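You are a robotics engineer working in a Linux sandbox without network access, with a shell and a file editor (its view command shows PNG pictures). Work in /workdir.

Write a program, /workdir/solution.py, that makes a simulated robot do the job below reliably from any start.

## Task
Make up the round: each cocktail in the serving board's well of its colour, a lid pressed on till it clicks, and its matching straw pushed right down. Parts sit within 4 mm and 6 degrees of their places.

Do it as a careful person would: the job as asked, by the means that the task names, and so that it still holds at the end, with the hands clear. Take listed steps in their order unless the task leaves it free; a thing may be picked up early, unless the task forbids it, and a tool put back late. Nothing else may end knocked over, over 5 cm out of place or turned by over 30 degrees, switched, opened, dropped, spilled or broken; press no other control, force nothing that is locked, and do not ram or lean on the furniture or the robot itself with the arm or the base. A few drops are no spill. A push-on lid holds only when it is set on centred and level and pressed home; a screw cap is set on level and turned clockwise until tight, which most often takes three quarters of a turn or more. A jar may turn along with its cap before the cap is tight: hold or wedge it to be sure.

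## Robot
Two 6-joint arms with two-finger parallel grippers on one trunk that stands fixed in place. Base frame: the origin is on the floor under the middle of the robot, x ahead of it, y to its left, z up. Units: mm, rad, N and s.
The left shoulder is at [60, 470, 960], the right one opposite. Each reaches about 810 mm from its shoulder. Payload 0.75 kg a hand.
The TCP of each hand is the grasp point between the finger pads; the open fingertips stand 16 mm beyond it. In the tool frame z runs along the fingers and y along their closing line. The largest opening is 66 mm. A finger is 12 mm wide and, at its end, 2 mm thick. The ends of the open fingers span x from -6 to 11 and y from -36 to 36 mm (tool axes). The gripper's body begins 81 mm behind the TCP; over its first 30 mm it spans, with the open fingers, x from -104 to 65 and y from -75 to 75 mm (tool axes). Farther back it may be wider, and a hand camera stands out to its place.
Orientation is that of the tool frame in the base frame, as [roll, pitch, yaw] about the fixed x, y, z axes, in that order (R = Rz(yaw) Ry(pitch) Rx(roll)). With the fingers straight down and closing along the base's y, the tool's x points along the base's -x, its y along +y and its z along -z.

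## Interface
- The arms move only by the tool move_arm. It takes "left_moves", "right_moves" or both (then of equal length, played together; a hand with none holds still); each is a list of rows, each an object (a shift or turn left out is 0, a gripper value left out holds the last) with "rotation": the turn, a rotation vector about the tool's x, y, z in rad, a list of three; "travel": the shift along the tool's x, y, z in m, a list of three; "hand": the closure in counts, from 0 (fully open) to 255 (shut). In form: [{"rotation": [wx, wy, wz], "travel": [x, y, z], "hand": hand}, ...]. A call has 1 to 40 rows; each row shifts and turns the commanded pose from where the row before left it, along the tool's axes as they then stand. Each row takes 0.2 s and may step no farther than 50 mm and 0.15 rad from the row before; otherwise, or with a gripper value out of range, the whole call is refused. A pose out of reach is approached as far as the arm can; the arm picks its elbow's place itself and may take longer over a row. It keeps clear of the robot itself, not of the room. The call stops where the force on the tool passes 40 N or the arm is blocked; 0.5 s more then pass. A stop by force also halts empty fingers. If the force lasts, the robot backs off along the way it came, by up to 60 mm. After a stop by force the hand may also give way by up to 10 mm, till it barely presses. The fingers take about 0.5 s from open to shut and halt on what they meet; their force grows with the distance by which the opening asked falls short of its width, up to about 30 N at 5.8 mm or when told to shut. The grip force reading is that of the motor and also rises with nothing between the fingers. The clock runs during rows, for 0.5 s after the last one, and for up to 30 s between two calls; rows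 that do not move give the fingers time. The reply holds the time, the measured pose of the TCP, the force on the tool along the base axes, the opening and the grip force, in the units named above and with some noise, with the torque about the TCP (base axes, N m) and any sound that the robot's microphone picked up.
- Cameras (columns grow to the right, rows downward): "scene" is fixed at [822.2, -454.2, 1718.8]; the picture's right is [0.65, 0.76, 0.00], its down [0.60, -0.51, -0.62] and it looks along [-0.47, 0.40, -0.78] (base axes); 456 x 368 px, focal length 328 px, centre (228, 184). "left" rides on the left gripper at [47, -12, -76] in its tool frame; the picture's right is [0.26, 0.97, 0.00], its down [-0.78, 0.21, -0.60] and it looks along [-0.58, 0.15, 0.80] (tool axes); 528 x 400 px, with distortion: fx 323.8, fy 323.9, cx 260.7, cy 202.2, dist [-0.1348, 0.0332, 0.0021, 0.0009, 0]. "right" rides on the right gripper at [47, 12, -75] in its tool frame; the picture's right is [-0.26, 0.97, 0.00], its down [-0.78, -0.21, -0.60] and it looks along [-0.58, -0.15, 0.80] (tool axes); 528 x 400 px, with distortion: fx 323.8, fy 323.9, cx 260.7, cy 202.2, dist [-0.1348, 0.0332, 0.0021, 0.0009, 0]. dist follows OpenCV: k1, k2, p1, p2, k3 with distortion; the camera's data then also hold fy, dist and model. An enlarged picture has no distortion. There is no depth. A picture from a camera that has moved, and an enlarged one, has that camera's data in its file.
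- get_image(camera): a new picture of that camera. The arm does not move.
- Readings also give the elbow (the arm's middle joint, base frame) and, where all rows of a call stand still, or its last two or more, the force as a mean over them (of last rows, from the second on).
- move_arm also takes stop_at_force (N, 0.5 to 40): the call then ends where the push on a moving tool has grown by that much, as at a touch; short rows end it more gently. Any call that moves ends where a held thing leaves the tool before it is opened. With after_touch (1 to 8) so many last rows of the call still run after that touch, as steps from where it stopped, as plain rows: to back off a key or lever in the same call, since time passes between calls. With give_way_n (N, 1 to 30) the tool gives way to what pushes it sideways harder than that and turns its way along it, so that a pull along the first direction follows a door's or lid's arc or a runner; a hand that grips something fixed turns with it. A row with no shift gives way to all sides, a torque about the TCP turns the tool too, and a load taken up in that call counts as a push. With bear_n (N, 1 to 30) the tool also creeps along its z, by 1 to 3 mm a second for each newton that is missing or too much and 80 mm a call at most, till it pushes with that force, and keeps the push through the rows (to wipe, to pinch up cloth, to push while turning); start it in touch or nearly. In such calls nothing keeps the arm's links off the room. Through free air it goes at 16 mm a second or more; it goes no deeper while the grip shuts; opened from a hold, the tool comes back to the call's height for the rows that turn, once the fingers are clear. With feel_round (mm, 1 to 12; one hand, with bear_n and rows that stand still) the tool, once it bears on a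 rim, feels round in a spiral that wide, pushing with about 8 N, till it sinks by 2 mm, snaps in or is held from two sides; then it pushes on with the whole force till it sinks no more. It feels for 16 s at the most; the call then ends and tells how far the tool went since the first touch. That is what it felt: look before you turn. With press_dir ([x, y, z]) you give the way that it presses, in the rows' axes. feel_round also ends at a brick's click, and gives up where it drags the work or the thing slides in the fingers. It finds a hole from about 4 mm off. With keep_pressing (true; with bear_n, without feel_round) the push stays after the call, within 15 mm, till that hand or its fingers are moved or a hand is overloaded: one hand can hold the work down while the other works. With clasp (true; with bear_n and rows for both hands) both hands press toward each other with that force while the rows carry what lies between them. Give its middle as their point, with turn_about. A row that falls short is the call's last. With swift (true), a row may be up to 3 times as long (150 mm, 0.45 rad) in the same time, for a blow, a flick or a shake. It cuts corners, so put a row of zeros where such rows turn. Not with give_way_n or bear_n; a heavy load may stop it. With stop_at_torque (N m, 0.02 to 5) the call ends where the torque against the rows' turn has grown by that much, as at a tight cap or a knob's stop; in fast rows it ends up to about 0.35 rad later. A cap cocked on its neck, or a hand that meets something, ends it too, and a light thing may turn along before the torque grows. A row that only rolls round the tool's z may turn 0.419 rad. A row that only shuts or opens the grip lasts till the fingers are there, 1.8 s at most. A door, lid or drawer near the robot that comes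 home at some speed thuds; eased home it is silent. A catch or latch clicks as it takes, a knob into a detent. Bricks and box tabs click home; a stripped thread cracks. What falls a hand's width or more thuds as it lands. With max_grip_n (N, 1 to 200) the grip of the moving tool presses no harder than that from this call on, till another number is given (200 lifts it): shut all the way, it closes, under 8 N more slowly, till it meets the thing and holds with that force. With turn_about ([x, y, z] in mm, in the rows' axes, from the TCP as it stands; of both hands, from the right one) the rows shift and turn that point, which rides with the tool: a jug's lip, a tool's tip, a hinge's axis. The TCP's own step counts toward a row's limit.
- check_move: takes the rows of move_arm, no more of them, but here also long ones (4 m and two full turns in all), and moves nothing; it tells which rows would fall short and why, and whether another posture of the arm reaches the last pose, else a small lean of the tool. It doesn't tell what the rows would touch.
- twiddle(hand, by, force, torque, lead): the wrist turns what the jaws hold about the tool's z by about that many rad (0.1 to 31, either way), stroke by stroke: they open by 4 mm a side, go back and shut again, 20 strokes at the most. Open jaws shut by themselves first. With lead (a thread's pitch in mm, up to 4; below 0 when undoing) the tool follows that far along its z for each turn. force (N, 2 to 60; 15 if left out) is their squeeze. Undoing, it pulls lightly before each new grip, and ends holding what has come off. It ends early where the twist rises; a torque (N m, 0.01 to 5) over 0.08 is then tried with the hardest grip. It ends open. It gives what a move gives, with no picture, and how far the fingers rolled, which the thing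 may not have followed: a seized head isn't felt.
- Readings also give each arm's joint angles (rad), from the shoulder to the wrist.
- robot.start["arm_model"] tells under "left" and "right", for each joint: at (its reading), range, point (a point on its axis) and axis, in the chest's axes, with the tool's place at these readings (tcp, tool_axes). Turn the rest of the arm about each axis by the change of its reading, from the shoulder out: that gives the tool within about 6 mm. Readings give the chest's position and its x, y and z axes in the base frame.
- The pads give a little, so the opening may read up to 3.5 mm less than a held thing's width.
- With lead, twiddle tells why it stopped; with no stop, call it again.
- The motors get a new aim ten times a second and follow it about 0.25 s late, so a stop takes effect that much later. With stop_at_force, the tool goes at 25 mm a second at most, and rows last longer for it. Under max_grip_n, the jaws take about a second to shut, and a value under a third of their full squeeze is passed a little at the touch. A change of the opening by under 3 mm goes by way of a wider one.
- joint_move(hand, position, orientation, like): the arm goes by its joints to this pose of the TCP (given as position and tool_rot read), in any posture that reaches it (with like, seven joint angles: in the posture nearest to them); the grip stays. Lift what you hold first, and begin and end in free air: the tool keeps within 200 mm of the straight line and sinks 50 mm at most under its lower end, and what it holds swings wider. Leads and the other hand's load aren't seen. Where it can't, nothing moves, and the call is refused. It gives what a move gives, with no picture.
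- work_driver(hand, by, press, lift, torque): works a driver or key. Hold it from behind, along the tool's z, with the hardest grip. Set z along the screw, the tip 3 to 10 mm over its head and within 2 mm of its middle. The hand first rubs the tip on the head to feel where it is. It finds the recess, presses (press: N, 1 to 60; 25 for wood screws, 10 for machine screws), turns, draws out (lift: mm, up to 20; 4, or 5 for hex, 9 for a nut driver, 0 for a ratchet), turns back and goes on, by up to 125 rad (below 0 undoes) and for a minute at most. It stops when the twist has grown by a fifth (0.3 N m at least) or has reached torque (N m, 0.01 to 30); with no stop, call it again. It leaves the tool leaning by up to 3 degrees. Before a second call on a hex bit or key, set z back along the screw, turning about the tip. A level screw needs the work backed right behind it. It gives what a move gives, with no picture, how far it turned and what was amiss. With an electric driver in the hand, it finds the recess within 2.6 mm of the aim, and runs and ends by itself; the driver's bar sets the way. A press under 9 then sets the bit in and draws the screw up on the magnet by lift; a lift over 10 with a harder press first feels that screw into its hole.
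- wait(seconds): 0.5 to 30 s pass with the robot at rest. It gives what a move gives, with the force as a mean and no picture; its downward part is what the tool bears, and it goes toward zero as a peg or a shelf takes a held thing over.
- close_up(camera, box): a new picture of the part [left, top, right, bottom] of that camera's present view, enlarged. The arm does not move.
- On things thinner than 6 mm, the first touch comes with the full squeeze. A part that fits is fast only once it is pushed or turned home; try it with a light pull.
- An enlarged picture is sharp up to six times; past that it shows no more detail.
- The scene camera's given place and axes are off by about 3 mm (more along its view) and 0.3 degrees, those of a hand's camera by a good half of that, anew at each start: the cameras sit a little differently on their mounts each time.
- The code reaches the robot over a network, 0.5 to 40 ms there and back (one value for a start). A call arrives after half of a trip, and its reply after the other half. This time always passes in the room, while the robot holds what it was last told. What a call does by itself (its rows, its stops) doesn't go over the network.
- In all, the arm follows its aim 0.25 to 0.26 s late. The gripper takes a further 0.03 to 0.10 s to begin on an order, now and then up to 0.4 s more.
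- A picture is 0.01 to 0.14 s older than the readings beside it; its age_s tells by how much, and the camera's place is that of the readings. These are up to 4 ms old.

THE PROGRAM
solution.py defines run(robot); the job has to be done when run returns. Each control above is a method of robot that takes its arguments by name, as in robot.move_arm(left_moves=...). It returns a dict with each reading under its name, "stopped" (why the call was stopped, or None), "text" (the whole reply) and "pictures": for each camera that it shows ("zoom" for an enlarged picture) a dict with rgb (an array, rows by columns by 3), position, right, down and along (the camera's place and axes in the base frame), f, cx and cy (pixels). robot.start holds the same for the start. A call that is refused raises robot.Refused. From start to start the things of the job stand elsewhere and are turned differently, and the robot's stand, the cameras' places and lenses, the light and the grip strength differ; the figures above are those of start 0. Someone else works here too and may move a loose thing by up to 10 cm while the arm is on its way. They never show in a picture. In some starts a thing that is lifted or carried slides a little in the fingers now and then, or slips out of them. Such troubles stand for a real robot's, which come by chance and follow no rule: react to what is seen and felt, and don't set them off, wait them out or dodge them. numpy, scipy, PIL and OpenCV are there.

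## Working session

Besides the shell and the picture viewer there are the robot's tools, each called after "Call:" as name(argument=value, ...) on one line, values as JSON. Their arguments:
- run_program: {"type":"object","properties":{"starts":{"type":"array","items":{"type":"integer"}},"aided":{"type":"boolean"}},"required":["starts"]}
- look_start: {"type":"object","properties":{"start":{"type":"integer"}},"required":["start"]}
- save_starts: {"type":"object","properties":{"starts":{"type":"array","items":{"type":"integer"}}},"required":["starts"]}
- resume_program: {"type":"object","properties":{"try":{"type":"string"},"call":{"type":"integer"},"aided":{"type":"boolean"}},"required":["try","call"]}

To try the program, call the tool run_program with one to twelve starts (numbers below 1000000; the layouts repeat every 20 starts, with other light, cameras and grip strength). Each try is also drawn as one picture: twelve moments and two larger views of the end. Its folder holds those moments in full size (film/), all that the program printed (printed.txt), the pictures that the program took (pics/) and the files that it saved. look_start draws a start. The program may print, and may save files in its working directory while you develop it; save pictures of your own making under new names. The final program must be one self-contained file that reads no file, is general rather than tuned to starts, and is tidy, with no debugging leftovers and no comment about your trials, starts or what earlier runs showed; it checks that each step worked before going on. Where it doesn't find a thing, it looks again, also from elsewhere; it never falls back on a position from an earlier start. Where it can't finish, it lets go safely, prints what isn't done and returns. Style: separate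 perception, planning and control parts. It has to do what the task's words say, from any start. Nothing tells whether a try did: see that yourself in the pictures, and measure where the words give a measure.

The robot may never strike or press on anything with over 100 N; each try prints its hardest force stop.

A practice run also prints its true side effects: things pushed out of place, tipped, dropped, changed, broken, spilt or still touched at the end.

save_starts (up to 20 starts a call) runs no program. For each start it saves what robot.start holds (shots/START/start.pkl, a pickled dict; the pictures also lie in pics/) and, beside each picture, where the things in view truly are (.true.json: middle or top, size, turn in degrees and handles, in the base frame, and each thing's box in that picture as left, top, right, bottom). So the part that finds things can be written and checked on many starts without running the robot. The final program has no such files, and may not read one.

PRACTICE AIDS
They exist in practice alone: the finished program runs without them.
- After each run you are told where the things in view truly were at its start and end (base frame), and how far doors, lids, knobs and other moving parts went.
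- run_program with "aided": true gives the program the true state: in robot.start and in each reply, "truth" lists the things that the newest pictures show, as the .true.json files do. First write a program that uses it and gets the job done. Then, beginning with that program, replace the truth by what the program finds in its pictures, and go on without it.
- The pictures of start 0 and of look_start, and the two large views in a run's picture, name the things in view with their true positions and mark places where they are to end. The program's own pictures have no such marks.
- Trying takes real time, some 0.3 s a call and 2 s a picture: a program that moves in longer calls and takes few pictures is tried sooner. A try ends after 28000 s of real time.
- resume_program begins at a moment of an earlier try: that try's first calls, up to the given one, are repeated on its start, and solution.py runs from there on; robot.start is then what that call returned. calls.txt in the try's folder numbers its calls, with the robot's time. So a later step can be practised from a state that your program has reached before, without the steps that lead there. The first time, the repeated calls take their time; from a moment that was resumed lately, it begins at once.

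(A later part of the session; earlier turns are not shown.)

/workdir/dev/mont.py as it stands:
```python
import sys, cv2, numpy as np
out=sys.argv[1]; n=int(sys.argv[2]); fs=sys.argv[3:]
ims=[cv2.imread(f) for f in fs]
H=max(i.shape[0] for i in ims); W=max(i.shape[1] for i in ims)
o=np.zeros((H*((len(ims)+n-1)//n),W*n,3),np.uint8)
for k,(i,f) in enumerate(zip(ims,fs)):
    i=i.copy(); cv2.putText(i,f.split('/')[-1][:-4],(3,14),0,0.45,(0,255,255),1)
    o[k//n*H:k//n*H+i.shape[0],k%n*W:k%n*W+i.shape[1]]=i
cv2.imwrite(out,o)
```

```bash
cd /workdir; for k in 0 1 4 7; do echo "== $k"; grep -E "TROUBLE|survey|END|FAILED|REGROUP|slide|sunk False|TEXT" runs/015_start$k/log.txt | grep -v "heard: snap" | cut -c1-250 | head -24; done
```

```text
== 0
   2.6 REGROUP []
  12.8  survey f0 missing [] 0.98 0.92 0.95 0.91 0.96 0.90 0.94 0.90 0.89 0.89 0.93 0.95 0.83 0.97
  12.8  survey f3 missing [] 0.97 0.91 0.91 0.84 0.97 0.88 0.93 0.86 0.86 0.87 0.92 0.86 0.89 0.91
  97.5   sunk False [ 6.6 -4.7 16.6] 
 127.1  look f16 FAILED yellow cup [ 380.4 -350.6  889. ] ln0.0 T[ 28.6 -53.4  -0. ]/0 m0.03/118
 127.1 TROUBLE the yellow cup is not where it was
 131.6 REGROUP []
 141.2  survey f17 missing [] 0.97 0.94 0.86 0.92 0.93 0.96 0.89 0.89 0.90 0.86 0.75 0.85 0.95 0.94
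 523.6   slide -2.0
 572.5   slide -3.0
 575.2   slide -4.0
 600.8   slide 3.0
 617.3   slide -3.0
 621.6   slide -2.0
 644.6   slide 3.0
 661.2   slide -2.0
 664.4   slide -2.0
 681.5 REGROUP []
 692.9  survey f79 missing ['purple cup', 'red cup', 'yellow cup', 'teal cup', 'lid', 'lid', 'purple straw', 'red straw', 'yellow straw'] 0.47 0.96 0.63 0.56 0.74
 704.5  survey f82 missing ['purple cup', 'red cup', 'yellow cup', 'teal cup', 'lid', 'lid', 'purple straw', 'red straw', 'yellow straw', 'teal straw'] 0.00 0.98 0.00 0.00
 711.1  survey f84 missing ['purple cup', 'red cup', 'yellow cup', 'teal cup', 'lid', 'lid', 'purple straw', 'red straw', 'yellow straw', 'teal straw'] 0.70 1.00 0.34 0.00
 716.7  survey f86 missing ['red cup', 'yellow cup', 'lid', 'lid', 'red straw', 'yellow straw', 'teal straw'] 0.81 0.00 0.00 0.00 0.49 0.41 0.58
 724.0  survey f88 missing ['board', 'purple cup', 'red cup', 'yellow cup', 'teal cup', 'lid', 'lid', 'lid', 'purple straw', 'teal straw'] 1.00 0.21 0.64 0.56
 735.8  survey f90 missing ['board', 'purple cup', 'red cup', 'yellow cup', 'teal cup', 'lid', 'lid', 'lid', 'purple straw', 'teal straw'] 0.00 0.00 0.00 0.00
== 1
   2.7 REGROUP []
  12.9  survey f0 missing [] 0.96 0.97 0.96 0.95 0.96 1.00 0.90 0.89 0.87 0.74 1.00 1.00 0.94 1.00
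  12.9  survey f3 missing [] 0.96 0.96 0.98 0.83 0.97 0.91 0.87 0.85 0.82 0.76 1.00 0.99 0.95 0.94
 404.8   slide 67.0
 404.8   slide -3.0
 411.9   slide -63.0
 411.9  look f50 FAILED purple straw [398.9 363.3 926. ] ln2.8 T[-1.9  1.7  0. ]/0 m0.00/7
 411.9 TROUBLE the purple straw is not where it was
 415.4 REGROUP []
 423.9  survey f51 missing ['board', 'purple cup', 'red cup', 'yellow cup', 'teal cup', 'lid', 'lid', 'lid'] 0.77 0.53 0.85 0.24 0.83 1.00
 435.7  survey f54 missing ['board', 'purple cup', 'red cup', 'yellow cup', 'teal cup', 'lid', 'lid', 'lid'] 0.72 0.00 0.97 1.00 0.00 0.84
 442.1  survey f56 missing ['board', 'purple cup', 'red cup', 'yellow cup', 'teal cup', 'lid', 'lid', 'lid', 'lid'] 0.89 0.77 1.00 0.75 1.00
 449.1  survey f58 missing ['purple cup', 'red cup', 'yellow cup', 'teal cup', 'lid', 'lid', 'lid', 'lid'] 0.96 0.00 1.00 0.00 0.00 0.72
 457.1  survey f60 missing ['board', 'purple cup', 'red cup', 'yellow cup', 'teal cup', 'lid', 'lid', 'lid', 'lid'] 0.79 1.00 1.00 1.00 1.00
 469.1  survey f62 missing ['board', 'purple cup', 'red cup', 'yellow cup', 'teal cup', 'lid', 'lid', 'lid', 'lid'] 0.00 0.00 0.00 0.00 0.00
 477.2  survey f64 missing ['board', 'purple cup', 'red cup', 'yellow cup', 'teal cup', 'lid', 'lid', 'lid', 'lid'] 0.00 0.00 0.00 0.00 0.00
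 484.0  survey f66 missing ['purple cup', 'red cup', 'yellow cup', 'teal cup', 'lid', 'lid', 'lid', 'lid'] 0.00 0.00 0.00 0.00 0.00 0.76
 491.7  survey f68 missing ['purple cup', 'red cup', 'yellow cup', 'teal cup', 'lid', 'lid', 'lid'] 0.00 0.00 0.00 0.00 0.00 0.49 0.58
 497.7 END real 1009 cpu 136 pics 119
== 4
   2.5 REGROUP []
  13.0  survey f0 missing [] 0.90 0.91 0.87 0.98 0.93 0.93 0.94 0.90 0.93 0.87 1.00 0.92 0.95 0.98
  13.0  survey f3 missing [] 0.96 0.89 0.89 0.89 0.92 0.91 0.90 0.88 0.91 0.87 0.99 0.93 0.89 0.96
 454.0   slide 3.0
 478.2   slide -22.0
 481.5   slide 4.0
 499.0   slide 19.0
 525.8   slide 3.0
 546.9   slide -22.0
 550.2   slide 3.0
 566.8   slide 18.0
 612.7   slide -4.0
 634.8   slide 3.0
 672.7 REGROUP []
 683.4  survey f80 missing ['board', 'purple cup', 'red cup', 'yellow cup', 'teal cup', 'lid', 'lid', 'lid', 'lid'] 0.87 0.79 0.77 0.62 0.56
 698.3  survey f83 missing ['board', 'purple cup', 'red cup', 'yellow cup', 'teal cup', 'lid', 'lid', 'lid', 'lid'] 0.64 0.00 0.00 0.00 0.00
 704.9  survey f85 missing ['board', 'purple cup', 'red cup', 'yellow cup', 'teal cup', 'lid', 'lid', 'lid', 'lid'] 0.96 0.00 0.00 0.00 0.00
 711.2  survey f87 missing ['purple cup', 'red cup', 'yellow cup', 'teal cup', 'lid', 'lid', 'lid', 'lid', 'teal straw'] 1.00 0.00 0.00 0.00 0.74
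 719.6  survey f89 missing ['board', 'purple cup', 'red cup', 'yellow cup', 'teal cup', 'lid', 'lid', 'lid', 'lid', 'teal straw'] 1.00 0.00 0.00 0.00
 730.6  survey f91 missing ['board', 'purple cup', 'red cup', 'yellow cup', 'teal cup', 'lid', 'lid', 'lid', 'lid', 'purple straw', 'red straw', 'yellow straw', 'teal straw'] 0.00
 737.8  survey f93 missing ['board', 'purple cup', 'red cup', 'yellow cup', 'teal cup', 'lid', 'lid', 'lid', 'lid', 'purple straw', 'red straw', 'yellow straw', 'teal straw'] 0.00
 745.3  survey f95 missing ['purple cup', 'red cup', 'yellow cup', 'teal cup', 'lid', 'lid', 'lid', 'lid', 'purple straw', 'red straw', 'yellow straw', 'teal straw'] 0.00 0.75
 754.0  survey f97 missing ['board', 'purple cup', 'red cup', 'yellow cup', 'teal cup', 'lid', 'lid', 'lid', 'lid', 'purple straw'] 0.00 0.56 0.60 0.59
 761.2 TROUBLE the serving board was not found
== 7
   2.6 REGROUP []
  13.2  survey f0 missing [] 0.97 0.98 0.99 1.00 1.00 1.00 0.93 0.92 0.92 0.91 1.00 0.98 0.93 0.98
  13.2  survey f3 missing [] 0.96 0.93 0.94 0.90 0.99 0.91 0.88 0.85 0.85 0.86 1.00 0.97 0.95 0.92
  41.6  look f4 FAILED teal cup [ 514.1 -174.6  889.1] ln0.0 T[19.9 72.6 -0.1]/0 m0.09/125
  41.6 TROUBLE the teal cup is not where it was
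  46.0 REGROUP []
  55.8  survey f5 missing [] 0.97 0.96 0.99 1.00 1.00 0.92 0.91 0.91 0.90 1.00 0.99 0.93 1.00 1.00
 405.1   slide -2.0
 408.9   slide -3.0
 436.9   slide 3.0
 440.0  look f53 FAILED red straw [443.7 429.1 928.3] ln0.5 T[ 3.3 -4.1 -2.3]/0 m0.67/15
 440.0 TROUBLE the red straw is not where it was
 445.4 REGROUP []
 454.3  survey f54 missing ['board', 'purple cup', 'red cup', 'yellow cup', 'teal cup', 'lid', 'lid', 'lid', 'purple straw'] 0.96 0.89 0.93 0.61 0.96
 468.2  survey f57 missing ['board', 'purple cup', 'red cup', 'yellow cup', 'teal cup', 'lid', 'lid', 'lid', 'lid', 'purple straw'] 0.98 0.84 0.97 1.00
 475.4  survey f59 missing ['board', 'purple cup', 'red cup', 'yellow cup', 'teal cup', 'lid', 'lid', 'lid', 'lid', 'purple straw'] 0.95 0.00 0.81 0.00
 483.0  survey f61 missing ['purple cup', 'red cup', 'yellow cup', 'teal cup', 'lid', 'lid', 'lid', 'lid', 'purple straw'] 0.00 0.00 0.00 0.00 0.69
 491.8  survey f63 missing ['purple cup', 'red cup', 'yellow cup', 'teal cup', 'lid', 'lid', 'lid', 'lid', 'purple straw'] 0.75 1.00 0.00 0.00 0.88
 502.8  survey f65 missing ['purple cup', 'red cup', 'yellow cup', 'teal cup', 'lid', 'lid', 'lid', 'lid', 'purple straw'] 0.00 0.00 0.00 0.00 0.00
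 508.7  survey f67 missing ['purple cup', 'red cup', 'yellow cup', 'teal cup', 'lid', 'lid', 'lid', 'lid', 'purple straw'] 0.00 0.00 0.00 0.00 0.81
 515.1  survey f69 missing ['purple cup', 'red cup', 'yellow cup', 'teal cup', 'lid', 'lid', 'lid', 'lid', 'purple straw'] 0.00 0.00 0.00 0.00 0.72
 522.2  survey f71 missing ['purple cup', 'red cup', 'yellow cup', 'lid', 'lid', 'lid', 'purple straw'] 0.00 0.00 0.00 0.00 1.00 0.56 0.57
 539.5  look f72 FAILED teal cup [601.3 432.1 889. ] ln0.0 T[-197.3 -291.1    6. ]/0 m0.00/120
 539.5 TROUBLE the teal cup is not where it was
```

```bash
cd /workdir; python dev/mont.py view/a.png 1 runs/015_start1/f051.jpg runs/015_start4/f080.jpg runs/015_start7/f054.jpg runs/015_start0/f079.jpg; tail -50 runs/015_start7/log.txt | head -0; grep -B14 -A1 "FAILED red straw" runs/015_start7/log.txt | cut -c1-250; grep -B8 -A1 "FAILED purple straw" runs/015_start1/log.txt | cut -c1-250; grep END runs/015_*/log.txt
```

```text
 405.1   slide -2.0
 405.1  look f49 ok purple straw [ 412.2 -112.1 1046.3] ln1.7 T[ 1.8 -0.9 -1.3]/2 m0.98/66,1.00/20,1.00/68 lid [ 401.8 -117.2  940.6] ln0.3 T[ 1.2 -0.8 -0.6]/0 m0.90/136,0.00/0,0.86/136
 408.9   slide -3.0
 408.9  look f50 ok purple straw [ 401.5 -117.1 1031.8] ln0.2 T[ 1.5 -0.9 -1.8]/0 m0.99/67,1.00/21,0.99/70 lid [ 401.8 -117.1  940.6] ln0.3 T[ 1.2 -0.9 -0.6]/0 m0.90/128,0.00/0,0.83/131
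 408.9   sink from [ -0.2  -0.3 101.7] gap 4.4 pinch 127.4
 422.6    press 2.0 [-0.3  1.2  0.8] [-0.3  0.8  4. ]
 423.8    press 4.0 [-0.3  1.   0.8] [ 0.2 -0.4  6.1]
 425.1    press 0.0 [-0.7  1.   0.8] [-0.5 -0.6  2.3]
 425.1   sunk True [-0.7  1.   0.8] 
 427.9  look f51 ok purple straw [ 401.8 -116.4  929.7] ln0.4 T[ 2.2 -1.6  0.3]/0 m1.00/31,1.00/31,1.00/31
 427.9   placed [-0.5  1.  -0.6] holds True
 427.9 PICK left red straw cost 3.3 tilt 35 az -36 h 128.0 to lid [402.8 -29.6 860.2] True
 436.9   slide 3.0
 436.9  look f52 ok red straw [443.7 429.1 928.3] ln0.5 T[ 3.3 -4.1 -2.3]/0 m0.95/20
 440.0  look f53 FAILED red straw [443.7 429.1 928.3] ln0.5 T[ 3.3 -4.1 -2.3]/0 m0.67/15
 440.0 TROUBLE the red straw is not where it was
 386.6   sunk True [-0.7  0.7  0.8] snap
 389.5  look f48 ok lid [491.4  22.7 940.6] ln0.2 T[-0.4  1.3 -0.6]/0 m0.79/136,0.71/129,0.82/131
 389.5   placed [-0.3  0.2  0.8] holds True
 397.9 PICK left purple straw cost 14.7 tilt 55 az -77 h 128.0 to None [ 432.2  -45.2 1014.8] False
 404.8   slide 67.0
 404.8   slide -3.0
 404.8  look f49 ok purple straw [397.9 360.4 988.9] ln2.8 T[ -0.9   4.6 -62.9]/0 m0.56/70
 411.9   slide -63.0
 411.9  look f50 FAILED purple straw [398.9 363.3 926. ] ln2.8 T[-1.9  1.7  0. ]/0 m0.00/7
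 411.9 TROUBLE the purple straw is not where it was
runs/015_start0/log.txt: 847.0 END real 1724 cpu 198 pics 195
runs/015_start1/log.txt: 497.7 END real 1009 cpu 136 pics 119
runs/015_start4/log.txt:2648.7 END real 4527 cpu 1101 pics 458
runs/015_start7/log.txt: 625.3 END real 1242 cpu 149 pics 137
```

View /workdir/view/a.png

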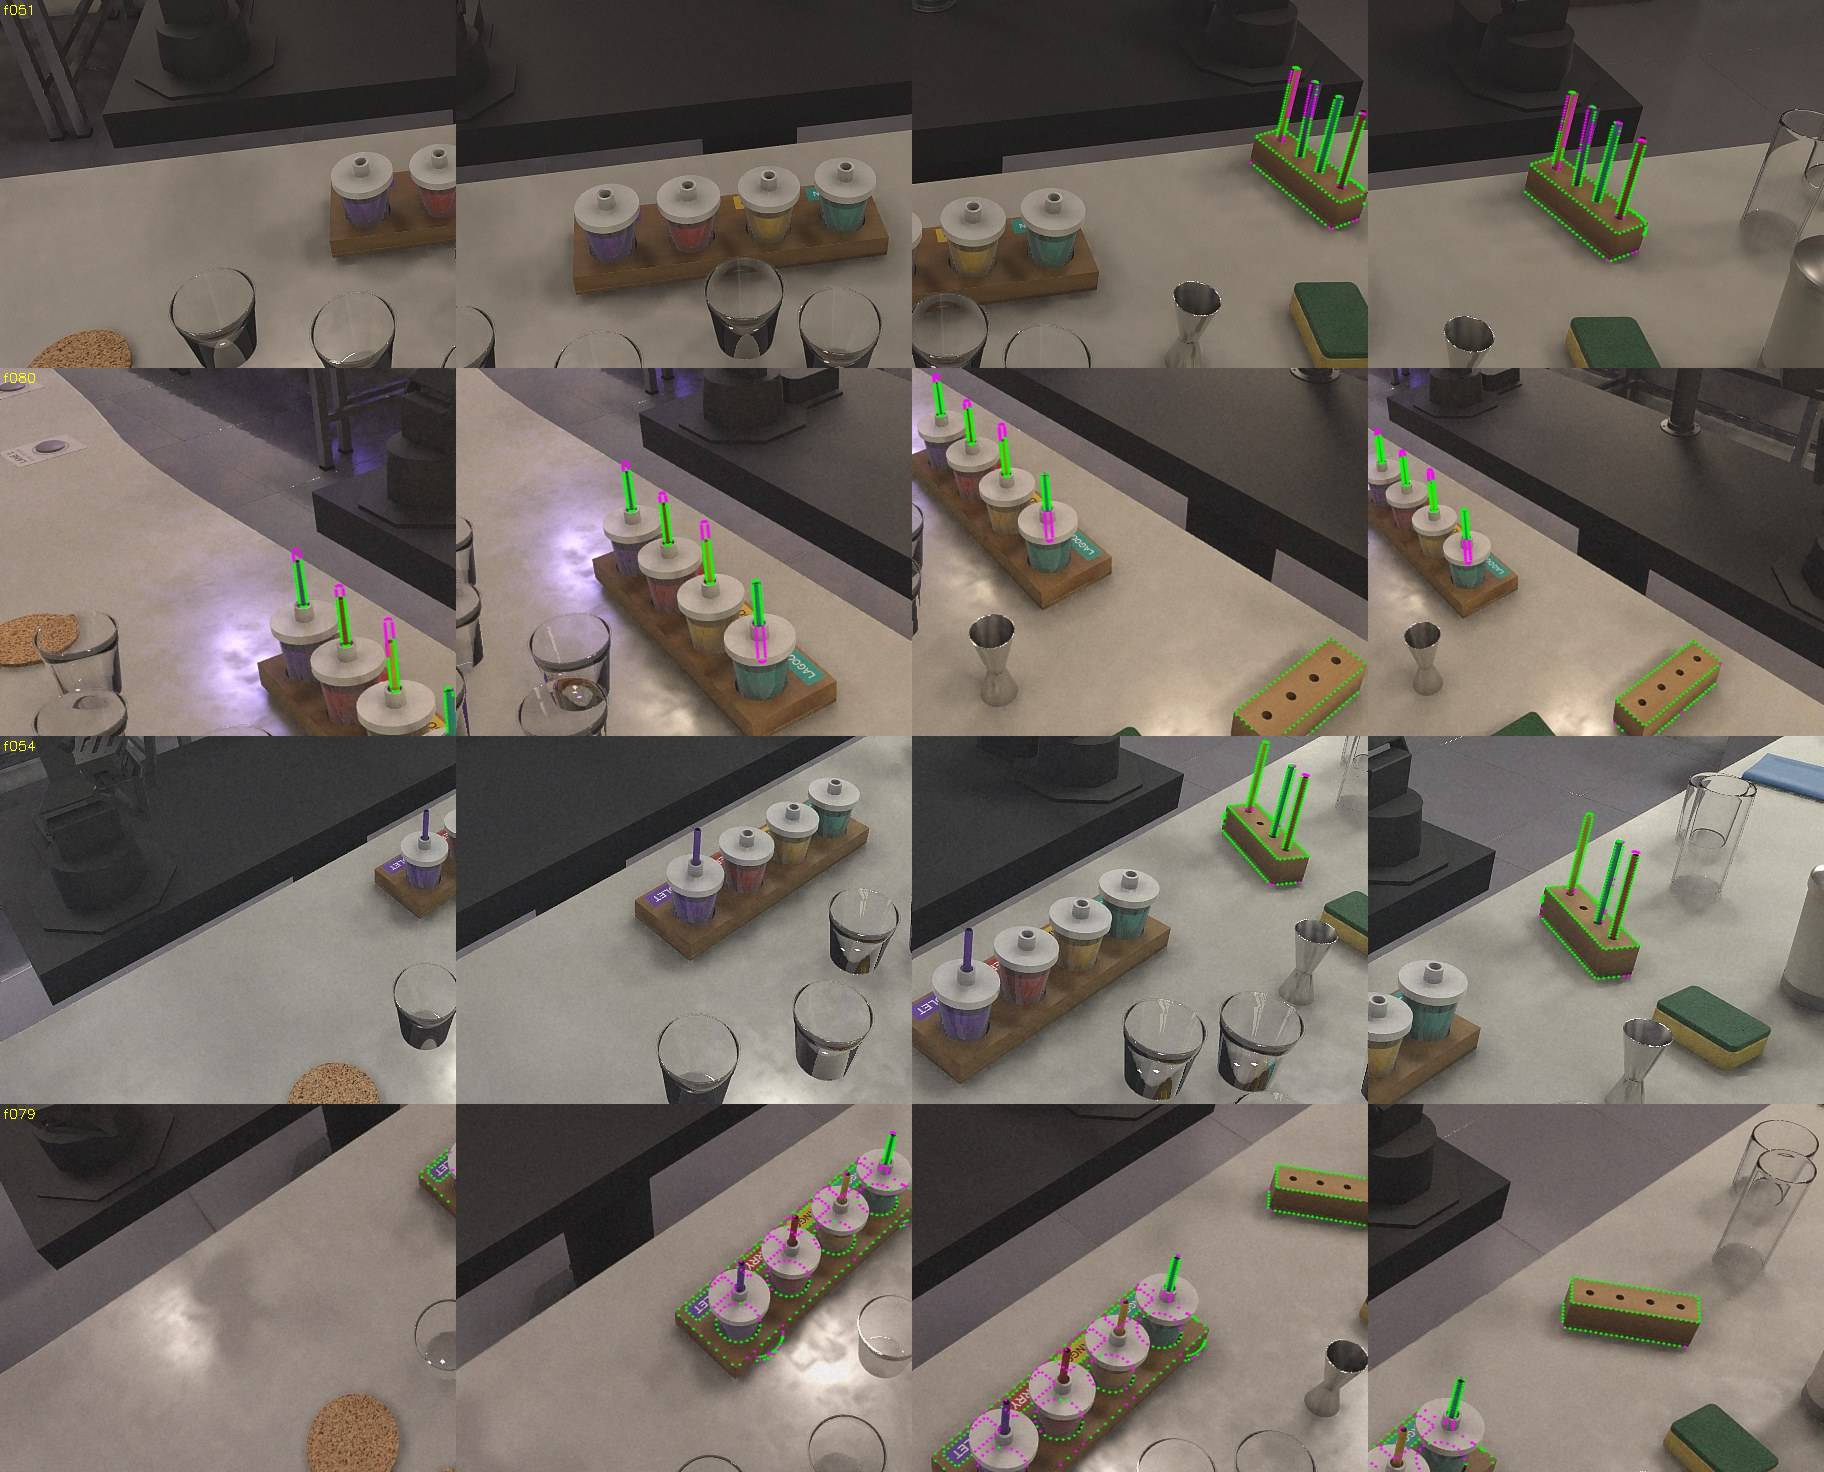

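```bash
cd /workdir; python dev/mont.py view/a.png 3 runs/015_start1/f049.jpg runs/015_start1/f050.jpg runs/015_start7/f052.jpg runs/015_start7/f053.jpg runs/015_start7/f047.jpg runs/015_start7/f048.jpg; grep -A40 "PICK left red straw" runs/015_start4/log.txt | cut -c1-250 | head -34
```

```text
 518.7 PICK left red straw cost 14.5 tilt 35 az -1 h 128.0 to None [ 431.    67.  1015.2] False
 525.8   slide 3.0
 525.8  look f62 ok red straw [496.5 385.  929.3] ln0.3 T[ 1.5  7.  -3.3]/0 m1.00/33
 529.1  look f63 ok red straw [497.1 384.8 929.3] ln0.2 T[ 0.9  7.2 -3.3]/0 m0.86/50
 539.0  look f64 ok red straw [ 435.    65.5 1093.4] ln0.7 T[ 2.   8.5 -2.4]/1 m1.00/67,1.00/31,0.96/70
 539.0 PICK right red straw cost 6.2 tilt 61 az 75 h 75.0 to lid [ 469.2 -103.1  860.5] True
 546.9   slide -22.0
 546.9  look f65 ok red straw [ 435.3   65.7 1071.5] ln0.5 T[ 1.7  8.3 20.5]/1 m0.96/52
 550.2   slide 3.0
 550.2  look f66 ok red straw [ 435.7   65.8 1073.9] ln0.2 T[ 2.3  8.2 18.1]/1 m0.89/66
 566.8   slide 18.0
 566.8  look f67 ok red straw [ 463.1 -100.  1067. ] ln0.9 T[ 1.9  9.  -2. ]/1 m1.00/71,0.88/42,1.00/21 lid [ 469.3 -103.2  940.9] ln0.1 T[ 1.7 10.2 -0.9]/0 m0.93/136,0.98/131,0.00/0
 570.9  look f68 ok red straw [ 469.3 -103.9 1032.4] ln0.5 T[ 1.7  9.9 -1.4]/1 m0.99/73,0.89/47,1.00/21 lid [ 469.4 -103.3  940.8] ln0.1 T[ 1.6 10.3 -0.8]/0 m0.96/133,0.93/131,0.00/0
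 570.9   sink from [  0.1  -0.  102.1] gap 4.9 pinch 55.0
 575.6   sunk True [-0.9  0.1 54.6] 
 578.5  look f69 ok red straw [ 468.9 -103.3  930.4] ln0.4 T[ 3.1 10.3 -0.4]/0 m0.94/31,0.85/27,0.97/31
 578.5   placed [-0.8 -0.1 -0.1] holds True
 587.6 PICK left yellow straw cost 0.9 tilt 45 az 7 h 128.0 to lid [481.5 -16.3 860.6] True
 594.3  look f70 ok yellow straw [394.8 395.2 926.4] ln0.1 T[ 2.2  6.8 -0.4]/0 m1.00/44
 597.1  look f71 ok yellow straw [395.  395.3 926.4] ln0.2 T[ 2.   6.7 -0.4]/0 m0.98/41
 609.1  look f72 ok yellow straw [ 491.9  -14.7 1048.1] ln0.5 T[ 2.1  9.7 -2.1]/0 m1.00/66,0.96/27,0.99/67 lid [481.5 -16.2 941. ] ln0.1 T[ 2.5  9.2 -1. ]/0 m0.94/136,0.00/0,0.91/125
 612.7   slide -4.0
 612.7  look f73 ok yellow straw [ 481.4  -16.3 1030.5] ln0.3 T[1.6 9.3 1.5]/0 m0.85/68,1.00/27,0.90/69 lid [481.6 -16.2 941. ] ln0.1 T[ 2.4  9.2 -1. ]/0 m0.94/127,0.00/0,0.96/116
 612.7   sink from [-0.1 -0.5 99.9] gap 6.7 pinch 125.9
 622.1    press 2.0 [-1.9  2.4 -1.2] [-0.9  0.6  1.3]
 623.3    press 4.0 [-2.3  2.7 -2.4] [-0.1 -0.6  5. ]
 624.6    press 0.0 [-2.1  2.9 -2.3] [-0.6  0.3  1.9]
 624.6   sunk True [-2.1  2.9 -2.3] 
 627.5  look f74 ok yellow straw [481.1 -15.9 930.5] ln0.9 T[ 1.9  9.9 -0.5]/1 m0.97/31,1.00/31,0.90/31
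 627.5   placed [-1.   1.  -0.2] holds True
 627.5 PICK left teal straw cost 0.0 tilt 35 az -11 h 128.0 to lid [490.4  69.8 860.7] True
 634.8   slide 3.0
 634.8  look f75 ok teal straw [462.8 388.4 929.7] ln0.2 T[ 1.2  6.6 -3.7]/0 m0.87/52
 638.8  look f76 ok teal straw [463.  388.3 929.7] ln0.1 T[ 1.   6.7 -3.7]/0 m0.81/47
```

View /workdir/view/a.png

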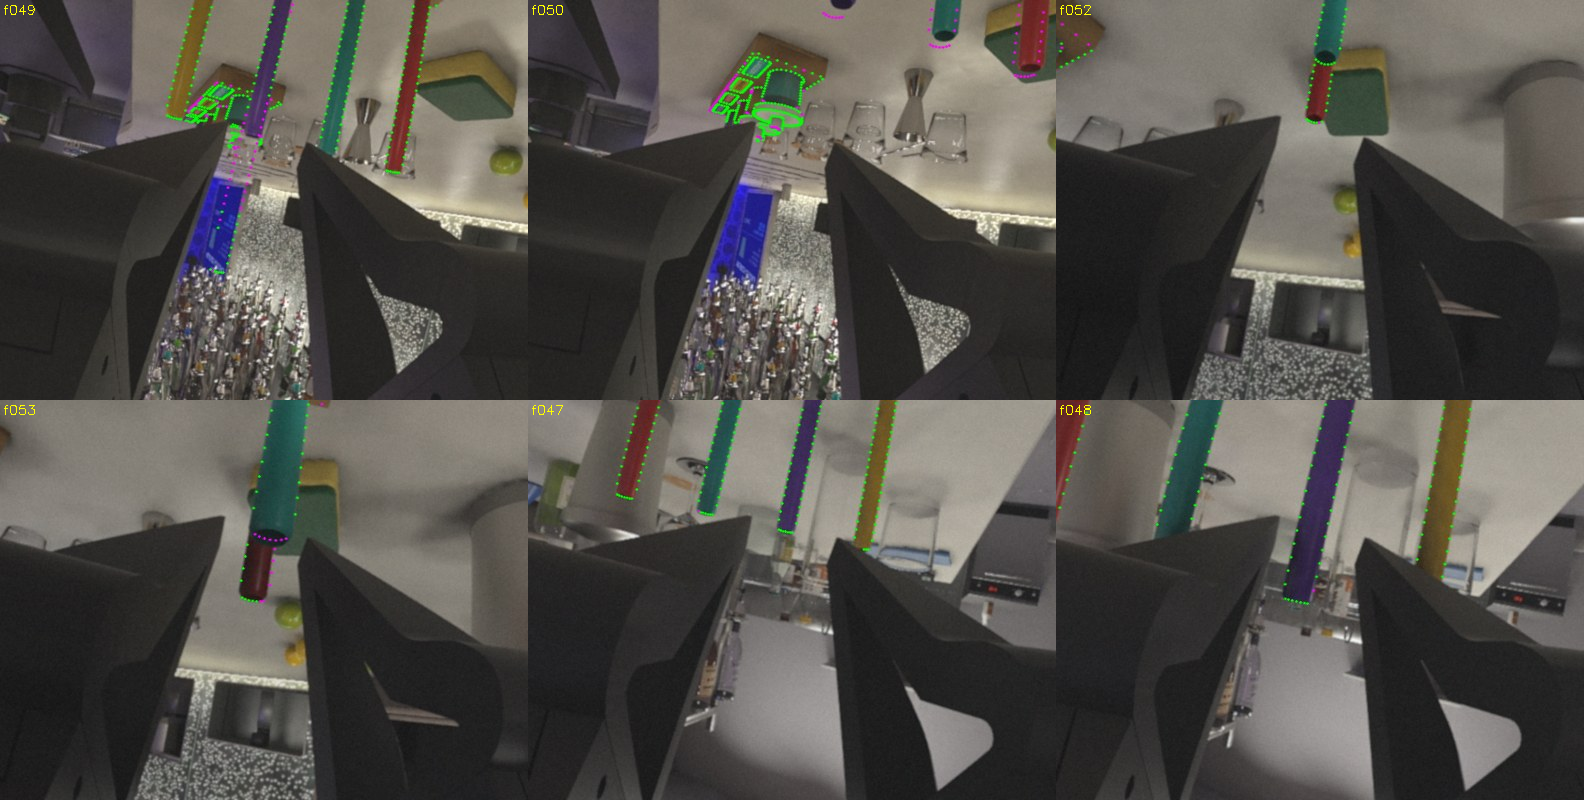

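```bash
cd /workdir; awk '$1>18 && $1<127' runs/015_start0/log.txt | cut -c1-260; echo; grep -hE "sink from|press|sunk|placed|PICK" runs/015_start{0,1,7}/log.txt | awk '/PICK/{printf "\n%s %s %s %s %s %s %s|",$1,$3,$4,$5,$6,$7,$8; next} {sub(/^ *[0-9.]+ +/,""); sub(/\] \[.*/,"]"); gsub(/ +/," "); printf " %s",$0}' | cut -c1-330
```

```text
  36.7 PICK right teal cup cost 4.1 tilt 25 az 35 h 52.0 to None [373.1  27.  850. ] False
  41.1  look f4 ok teal cup [ 504.2 -260.4  889. ] ln0.0 T[-1.2  6.4 -0. ]/0 m0.89/126
  45.2  look f5 ok teal cup [ 504.2 -260.5  889. ] ln0.0 T[-1.2  6.5 -0. ]/0 m0.86/125
  55.5  look f6 ok teal cup [374.7  28.7 986.1] ln0.8 T[-2.7  4.3 -0.1]/1 m0.92/64,0.75/77,0.93/99
  59.9  look f7 ok teal cup [372.3  26.9 897.1] ln0.8 T[-2.3  5.1  0.9]/0 m0.75/67,0.86/83,0.82/101
  59.9   sink from [-0.8  0.5  8.1] gap 52.6 pinch 50.3
  65.5    press 2.0 [-0.5  0.7 -0.1] [ 6.3  9.7 -2.8]
  66.7    press 0.0 [-0.7  0.3  0.6] [ 4.1  6.5 -3.6]
  66.7   sunk True [-0.7  0.3  0.6] 
  69.5  look f8 ok teal cup [372.1  27.2 889. ] ln0.0 T[-2.1  4.8  0. ]/0 m0.79/87,0.92/128,0.91/118
  69.5   placed [-1.   0.3 -0. ] holds False
  74.5 PICK left teal cup cost 0.0 tilt 25 az -55 h 52.0 to board [475.3 131.6 855.8] True
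  77.7  look f9 ok teal cup [372.   27.4 889. ] ln0.0 T[-2.   4.6  0. ]/0 m0.92/120
  79.8  look f10 ok teal cup [371.8  27.3 889. ] ln0.0 T[-1.8  4.7  0. ]/0 m0.84/128
  88.8  look f11 ok teal cup [472.9 129.8 988. ] ln0.5 T[-2.9  5.2 -0. ]/1 m0.97/88,0.95/94,0.86/56 board [470.6   1.8 863.8] ln0.0 T[-2.6  5.2  0.2]/0 m1.00/149,0.97/102,1.00/160
  92.5  look f12 ok teal cup [475.6 131.6 925.1] ln0.6 T[-3.6  5.4  0.9]/1 m0.90/86,0.98/95,0.98/49 board [470.7   1.8 863.8] ln0.0 T[-2.7  5.2  0.2]/0 m0.99/109,1.00/55,1.00/122
  92.5   sink from [ 0.3 -0.1 30.4] gap 51.5 pinch 50.0
  97.5   sunk False [ 6.6 -4.7 16.6] 
 101.0  look f13 ok teal cup [474.3 131.5 987.7] ln1.2 T[-4.3  5.5  0.3]/3 m0.80/87,0.54/94,0.71/52 board [467.9   2.8 863.8] ln0.0 T[-2.9  6.2  0.2]/0 m1.00/150,1.00/93,1.00/160
 105.0  look f14 ok teal cup [471.5 132.4 925.7] ln1.0 T[-4.5  5.6  0.3]/2 m0.82/88,0.77/96,0.88/49 board [467.9   3.  863.8] ln0.0 T[-2.9  6.   0.2]/0 m1.00/109,1.00/55,1.00/122
 105.0   sink from [ 0.8 -0.5 30.9] gap 51.5 pinch 50.0
 110.5    press 2.0 [-1.3  0.5  0.4] [ 1.2 -1.   4.9]
 111.6    press 4.0 [-1.3  0.6  0.3] [-0.6  0.2  5.2]
 113.0    press 0.0 [-1.3  0.5  0.3] [-1.2  0.8  3.2]
 113.0   sunk True [-1.3  0.5  0.3] 
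 116.7  look f15 ok teal cup [468.6 132.8 894.7] ln0.2 T[-3.6  5.2  0.3]/0 m0.90/106,0.98/106,0.84/98
 116.7   placed [-1.2  0.2 -0.1] holds True
 121.8 PICK right yellow cup cost 0.9 tilt 35 az -10 h 52.0 to board [475.9  46.8 855.8] True


36.7 right teal cup cost 4.1 tilt| sink from [-0.8 0.5 8.1] gap 52.6 pinch 50.3 press 2.0 [-0.5 0.7 -0.1] press 0.0 [-0.7 0.3 0.6] sunk True [-0.7 0.3 0.6]  placed [-1. 0.3 -0. ] holds False
74.5 left teal cup cost 0.0 tilt| sink from [ 0.3 -0.1 30.4] gap 51.5 pinch 50.0 sunk False [ 6.6 -4.7 16.6]  sink from [ 0.8 -0.5 30.9] gap 51.5 pinch 50.0 press 2.0 [-1.3 0.5 0.4] press 4.0 [-1.3 0.6 0.3] press 0.0 [-1.3 0.5 0.3] sunk True [-1.3 0.5 0.3]  placed [-1.2 0.2 -0.1] holds True
121.8 right yellow cup cost 0.9 tilt|
150.4 right yellow cup cost 1.1 tilt| sink from [ 0.3 0.6 32.9] gap 51.8 pinch 51.4 press 2.0 [-0.9 -1.2 1.1] press 4.0 [-1.1 -1.3 0.2] press 0.0 [-0.9 -1. 0.2] sunk True [-0.9 -1. 0.2]  placed [-0.8 -1.1 0.1] holds True
190.3 right red cup cost 0.0 tilt| sink from [ 1.2 -0.8 32.3] gap 51.8 pinch 50.7 press 2.0 [-0.1 -1.6 1.2] press 4.0 [-0.6 -1.5 0. ] press 0.0 [-0.7 -1.6 0.1] sunk True [-0.7 -1.6 0.1]  placed [-0.5 -1. -0.2] holds True
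231.1 right purple cup cost 0.0 tilt| sink from [ 1.1 -0.1 32.7] gap 52.9 pinch 51.5 press 2.0 [-1.1 0.5 -0. ] press 4.0 [-1.1 0.5 -0.1] press 0.0 [-1.1 0.6 -0. ] sunk True [-1.1 0.6 -0. ]  placed [-1.4 0.6 -0.2] holds True
281.4 left lid cost 6.2 tilt 20| sink from [1.4 0.6 9.7] gap 17.3 pinch 19.5 press 2.0 [1.4 0.5 0.8] press 0.0 [ 1.6 -0.5 1.6] sunk True [ 1.6 -0.5 1.6]  placed [ 1.8 -0.3 -0. ] holds False
320.7 right lid cost 2.2 tilt 15| sink from [ 0.2 -0.7 13.4] gap 17.6 pinch 19.4 press 2.0 [ 0.6 -0.6 0.8] press 4.0 [ 0.9 -0.6 0.7] press 0.0 [ 0.8 -0.5 0.7] sunk True [ 0.8 -0.5 0.7] snap placed [ 0.4 -0.3 0.5] holds True
363.6 left lid cost 3.8 tilt 35| sink from [-0.5 -0.6 17.8] gap 17.3 pinch 21.2 press 2.0 [-0.9 0.6 0.4] press 4.0 [-0.3 0.4 0.3] press 0.0 [-1. 1. 0.2] sunk True [-1. 1. 0.2] snap placed [-0.8 1.1 0.4] holds True
405.9 left lid cost 2.2 tilt 20| sink from [ 0.7 -0.2 15.3] gap 17.6 pinch 17.8 press 2.0 [-0.3 0.2 1.4] press 4.0 [-1. 1.5 1.4] press 6.0 [-0.8 1.4 0.4] press 0.0 [-0.6 1.1 0.5] sunk True [-0.6 1.1 0.5] snap placed [-0.3 1.2 0.3] holds True
441.7 left lid cost 2.2 tilt 20| sink from [ 0.7 -0.1 15.4] gap 17.3 pinch 18.1 press 2.0 [-0.1 0.4 3.2] press 4.0 [-1.1 1.4 2.9] press 6.0 [-0.4 0.1 1.3] press 9.0 [-0.1 0.7 0.3] press 0.0 [-0.2 -0.1 0.4] sunk True [-0.2 -0.1 0.4] snap placed [-0. -0.3 0.1] holds True
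491.0 left purple straw cost 10.2 tilt| sink from [ -0.8 0.3 103.1] gap 6.1 pinch 128.8 press 2.0 [-0.2 1.4 1.4] press 4.0 [-0.4 0.7 1.4] press 6.0 [-0.6 0.5 1.3] press 9.0 [-1.3 0.3 -0.5] press 0.0 [-0.3 0.2 -0.5] sunk True [-0.3 0.2 -0.5]  placed [-0.2 0.4 0.1] holds True
539.6 left red straw cost 4.3 tilt| sink from [ 1.1 -1.7 105.9] gap 6.5 pinch 129.9 press 2.0 [-2.1 0.8 -0.7] press 4.0 [-1.7 0.7 -0.7] press 0.0 [-1.1 -0.1 -0.8] sunk True [-1.1 -0.1 -0.8]  placed [-0.8 -0.1 0.2] holds True
595.0 left yellow straw cost 0.0 tilt| sink from [ -0. -0.8 103.2] gap 6.5 pinch 128.1 press 2.0 [ 1.1 -1.1 1. ] press 4.0 [ 0.7 -0.9 0.9] press 0.0 [ 0.6 -0.6 0.9] sunk True [ 0.6 -0.6 0.9]  placed [ 0.3 -0.2 -0.4] holds True
637.7 left teal straw cost 0.0 tilt| sink from [ 1.7 -1.2 102.6] gap 6.5 pinch 127.9 press 2.0 [-1.7 -0.2 0.8] press 4.0 [-1.6 -0.1 0.8] press 0.0 [-1.5 -0. 0.8] sunk True [-1.5 -0. 0.8]  placed [-1. 0. -0.1] holds True
36.7 right teal cup cost 2.7 tilt| sink from [-0.3 0.5 28.6] gap 52.4 pinch 52.9 press 2.0 [-0.2 -0.6 -0.2] press 4.0 [ 0.1 -0.1 -0.3] press 0.0 [-0.7 -0.7 -0.2] sunk True [-0.7 -0.7 -0.2]  placed [-1. -0.8 -0. ] holds True
70.9 right yellow cup cost 0.0 tilt| sink from [ 0. 0.4 31.1] gap 52.1 pinch 51.7 press 2.0 [-1.3 0.7 0.3] press 4.0 [-1.3 0.6 0.2] press 0.0 [-1.5 0.3 0.3] sunk True [-1.5 0.3 0.3]  placed [-1.3 0.4 -0.1] holds True
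112.5 right red cup cost 0.0 tilt| sink from [-0.2 0.6 30.5] gap 51.8 pinch 51.1 press 2.0 [-0.2 -0.6 1.1] press 4.0 [-0.7 -1.3 0. ] press 0.0 [-0.3 -0.9 0.2] sunk True [-0.3 -0.9 0.2]  placed [-0.3 -0.6 -0.2] holds True
144.4 right purple cup cost 0.1 tilt| sink from [ 0.8 0.5 32.2] gap 51.8 pinch 50.6 press 2.0 [-1.4 -1. 0. ] press 4.0 [-1.4 -1.1 -0.1] press 0.0 [-1.8 -1.2 0. ] sunk True [-1.8 -1.2 0. ]  placed [-1.2 -1.1 -0.2] holds True
197.6 right lid cost 5.9 tilt 45| sink from [ 0.3 -0.9 18.1] gap 17.1 pinch 18.8 press 2.0 [-0.1 -0.1 0.6] press 4.0 [-0.3 -0. 0.4] press 0.0 [-0.5 -0. 0.5] sunk True [-0.5 -0. 0.5] snap placed [-0.2 -0.1 0.6] holds True
245.5 left lid cost 6.2 tilt 20| sink from [ 0.4 -0.3 9. ] gap 17.4 pinch 19.3 press 2.0 [0.1 0.8 1.1] press 0.0 [-0.2 0.4 1.2] sunk True [-0.2 0.4 1.2]  placed [-0.2 1.1 -0. ] holds False
286.1 right lid cost 2.2 tilt 15| sink from [-0. 0.2 16.3] gap 17.4 pinch 20.6 press 2.0 [-0.2 0.1 0.8] press 4.0 [-0.4 0. 0.8] press 0.0 [0.1 0.3 0.7] sunk True [0.1 0.3 0.7] snap placed [0. 0.2 0.6] holds True
323.7 left lid cost 4.8 tilt 45| sink from [-0.2 -1.1 16.6] gap 17.4 pinch 20.6 press 2.0 [-1. -0.7 3.6] press 4.0 [-0.6 0.8 0.8] press 0.0 [-0.7 0.9 0.9] sunk True [-0.7 0.9 0.9] snap placed [-0.1 0.2 0.8] holds True
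357.0 left lid cost 3.3 tilt 30| sink from [-0.1 -1.1 13.8] gap 17.4 pinch 20.0 press 2.0 [-0.6 0.7 0.9] press 4.0 [-0.6 0.6 0.8] press 0.0 [-0.7 0.7 0.8] sunk True [-0.7 0.7 0.8] snap placed [-0.3 0.2 0.8] holds True
397.9 left purple straw cost 14.7 tilt|
35.9 right teal cup cost 2.6 tilt|
64.5 right teal cup cost 2.7 tilt| sink from [ 0.7 0.2 33.8] gap 52.9 pinch 50.4 press 2.0 [0. 0. 0.2] press 4.0 [ 0.2 -0. 0.2] press 0.0 [0.4 0.3 0.2] sunk True [0.4 0.3 0.2]  placed [0.6 0.1 0.1] holds True
95.8 right yellow cup cost 0.3 tilt| sink from [ 0.2 0.3 33.3] gap 51.9 pinch 52.0 press 2.0 [ 0.4 -0.2 0.3] press 4.0 [0.7 0.1 0.2] press 0.0 [ 0.6 -0. 0.3] sunk True [ 0.6 -0. 0.3]  placed [ 0.8 -0.2 0.2] holds True
137.3 right red cup cost 0.0 tilt| sink from [ 0.1 0.1 34.8] gap 52.7 pinch 52.1 press 2.0 [ 0.8 0.1 -0.1] press 4.0 [ 0.9 0.3 -0.2] press 0.0 [ 0.5 -0. -0.2] sunk True [ 0.5 -0. -0.2]  placed [ 0.3 -0.1 -0.1] holds True
168.1 right purple cup cost 0.0 tilt| sink from [ 0.4 0.4 32.7] gap 51.9 pinch 52.3 press 2.0 [-1.4 -1.4 0.8] press 4.0 [-1.5 -1.6 0. ] press 0.0 [-1.6 -1.7 0.1] sunk True [-1.6 -1.7 0.1]  placed [-1. -1. -0.1] holds True
211.3 left lid cost 4.6 tilt 40| sink from [-0.7 -0.5 14.6] gap 17.2 pinch 20.0 press 2.0 [0. 0.6 0.8] press 4.0 [0.3 0.3 0.8] press 0.0 [-0. 0.7 0.8] sunk True [-0. 0.7 0.8] snap placed [-0. 0.5 0.6] holds True
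250.5 left lid cost 2.4 tilt 25| sink from [ 0.7 -0.3 17.9] gap 17.2 pinch 19.9 press 2.0 [-0. -0.8 5.8] press 4.0 [-0.3 0.8 4.2] press 6.0 [-0.5 1. 4. ] press 9.0 [-0.8 1.1 0.3] press 0.0 [-0.6 0.5 0.3] sunk True [-0.6 0.5 0.3] snap placed [-0.2 0.5 0.4] holds True
303.0 left lid cost 2.2 tilt 15| sink from [ 0.2 -0.3 18.8] gap 17.0 pinch 20.4 press 2.0 [-0.1 -0.7 0.9] press 4.0 [ 0.2 -0.2 0.6] press 0.0 [ 0.1 -0.2 0.7] sunk True [ 0.1 -0.2 0.7] snap placed [0.2 0.1 0.5] holds True
334.1 left lid cost 2.7 tilt 20| sink from [-0.2 -0.9 15.8] gap 17.2 pinch 18.9 press 2.0 [ 0.2 -0. 3.1] press 4.0 [-0.3 0.5 2.1] press 6.0 [-0.7 0.9 1.9] press 9.0 [-1. 0.8 0.5] press 0.0 [-0.9 0.8 0.7] sunk True [-0.9 0.8 0.7] snap placed [-0.7 0.8 0.3] holds True
377.7 left purple straw cost 6.7 tilt| sink from [ -0.2 -0.3 101.7] gap 4.4 pinch 127.4 press 2.0 [-0.3 1.2 0.8] press 4.0 [-0.3 1. 0.8] press 0.0 [-0.7 1. 0.8] sunk True [-0.7 1. 0.8]  placed [-0.5 1. -0.6] holds True
427.9 left red straw cost 3.3 tilt|
534.7 left teal cup cost 0.0 tilt|
```

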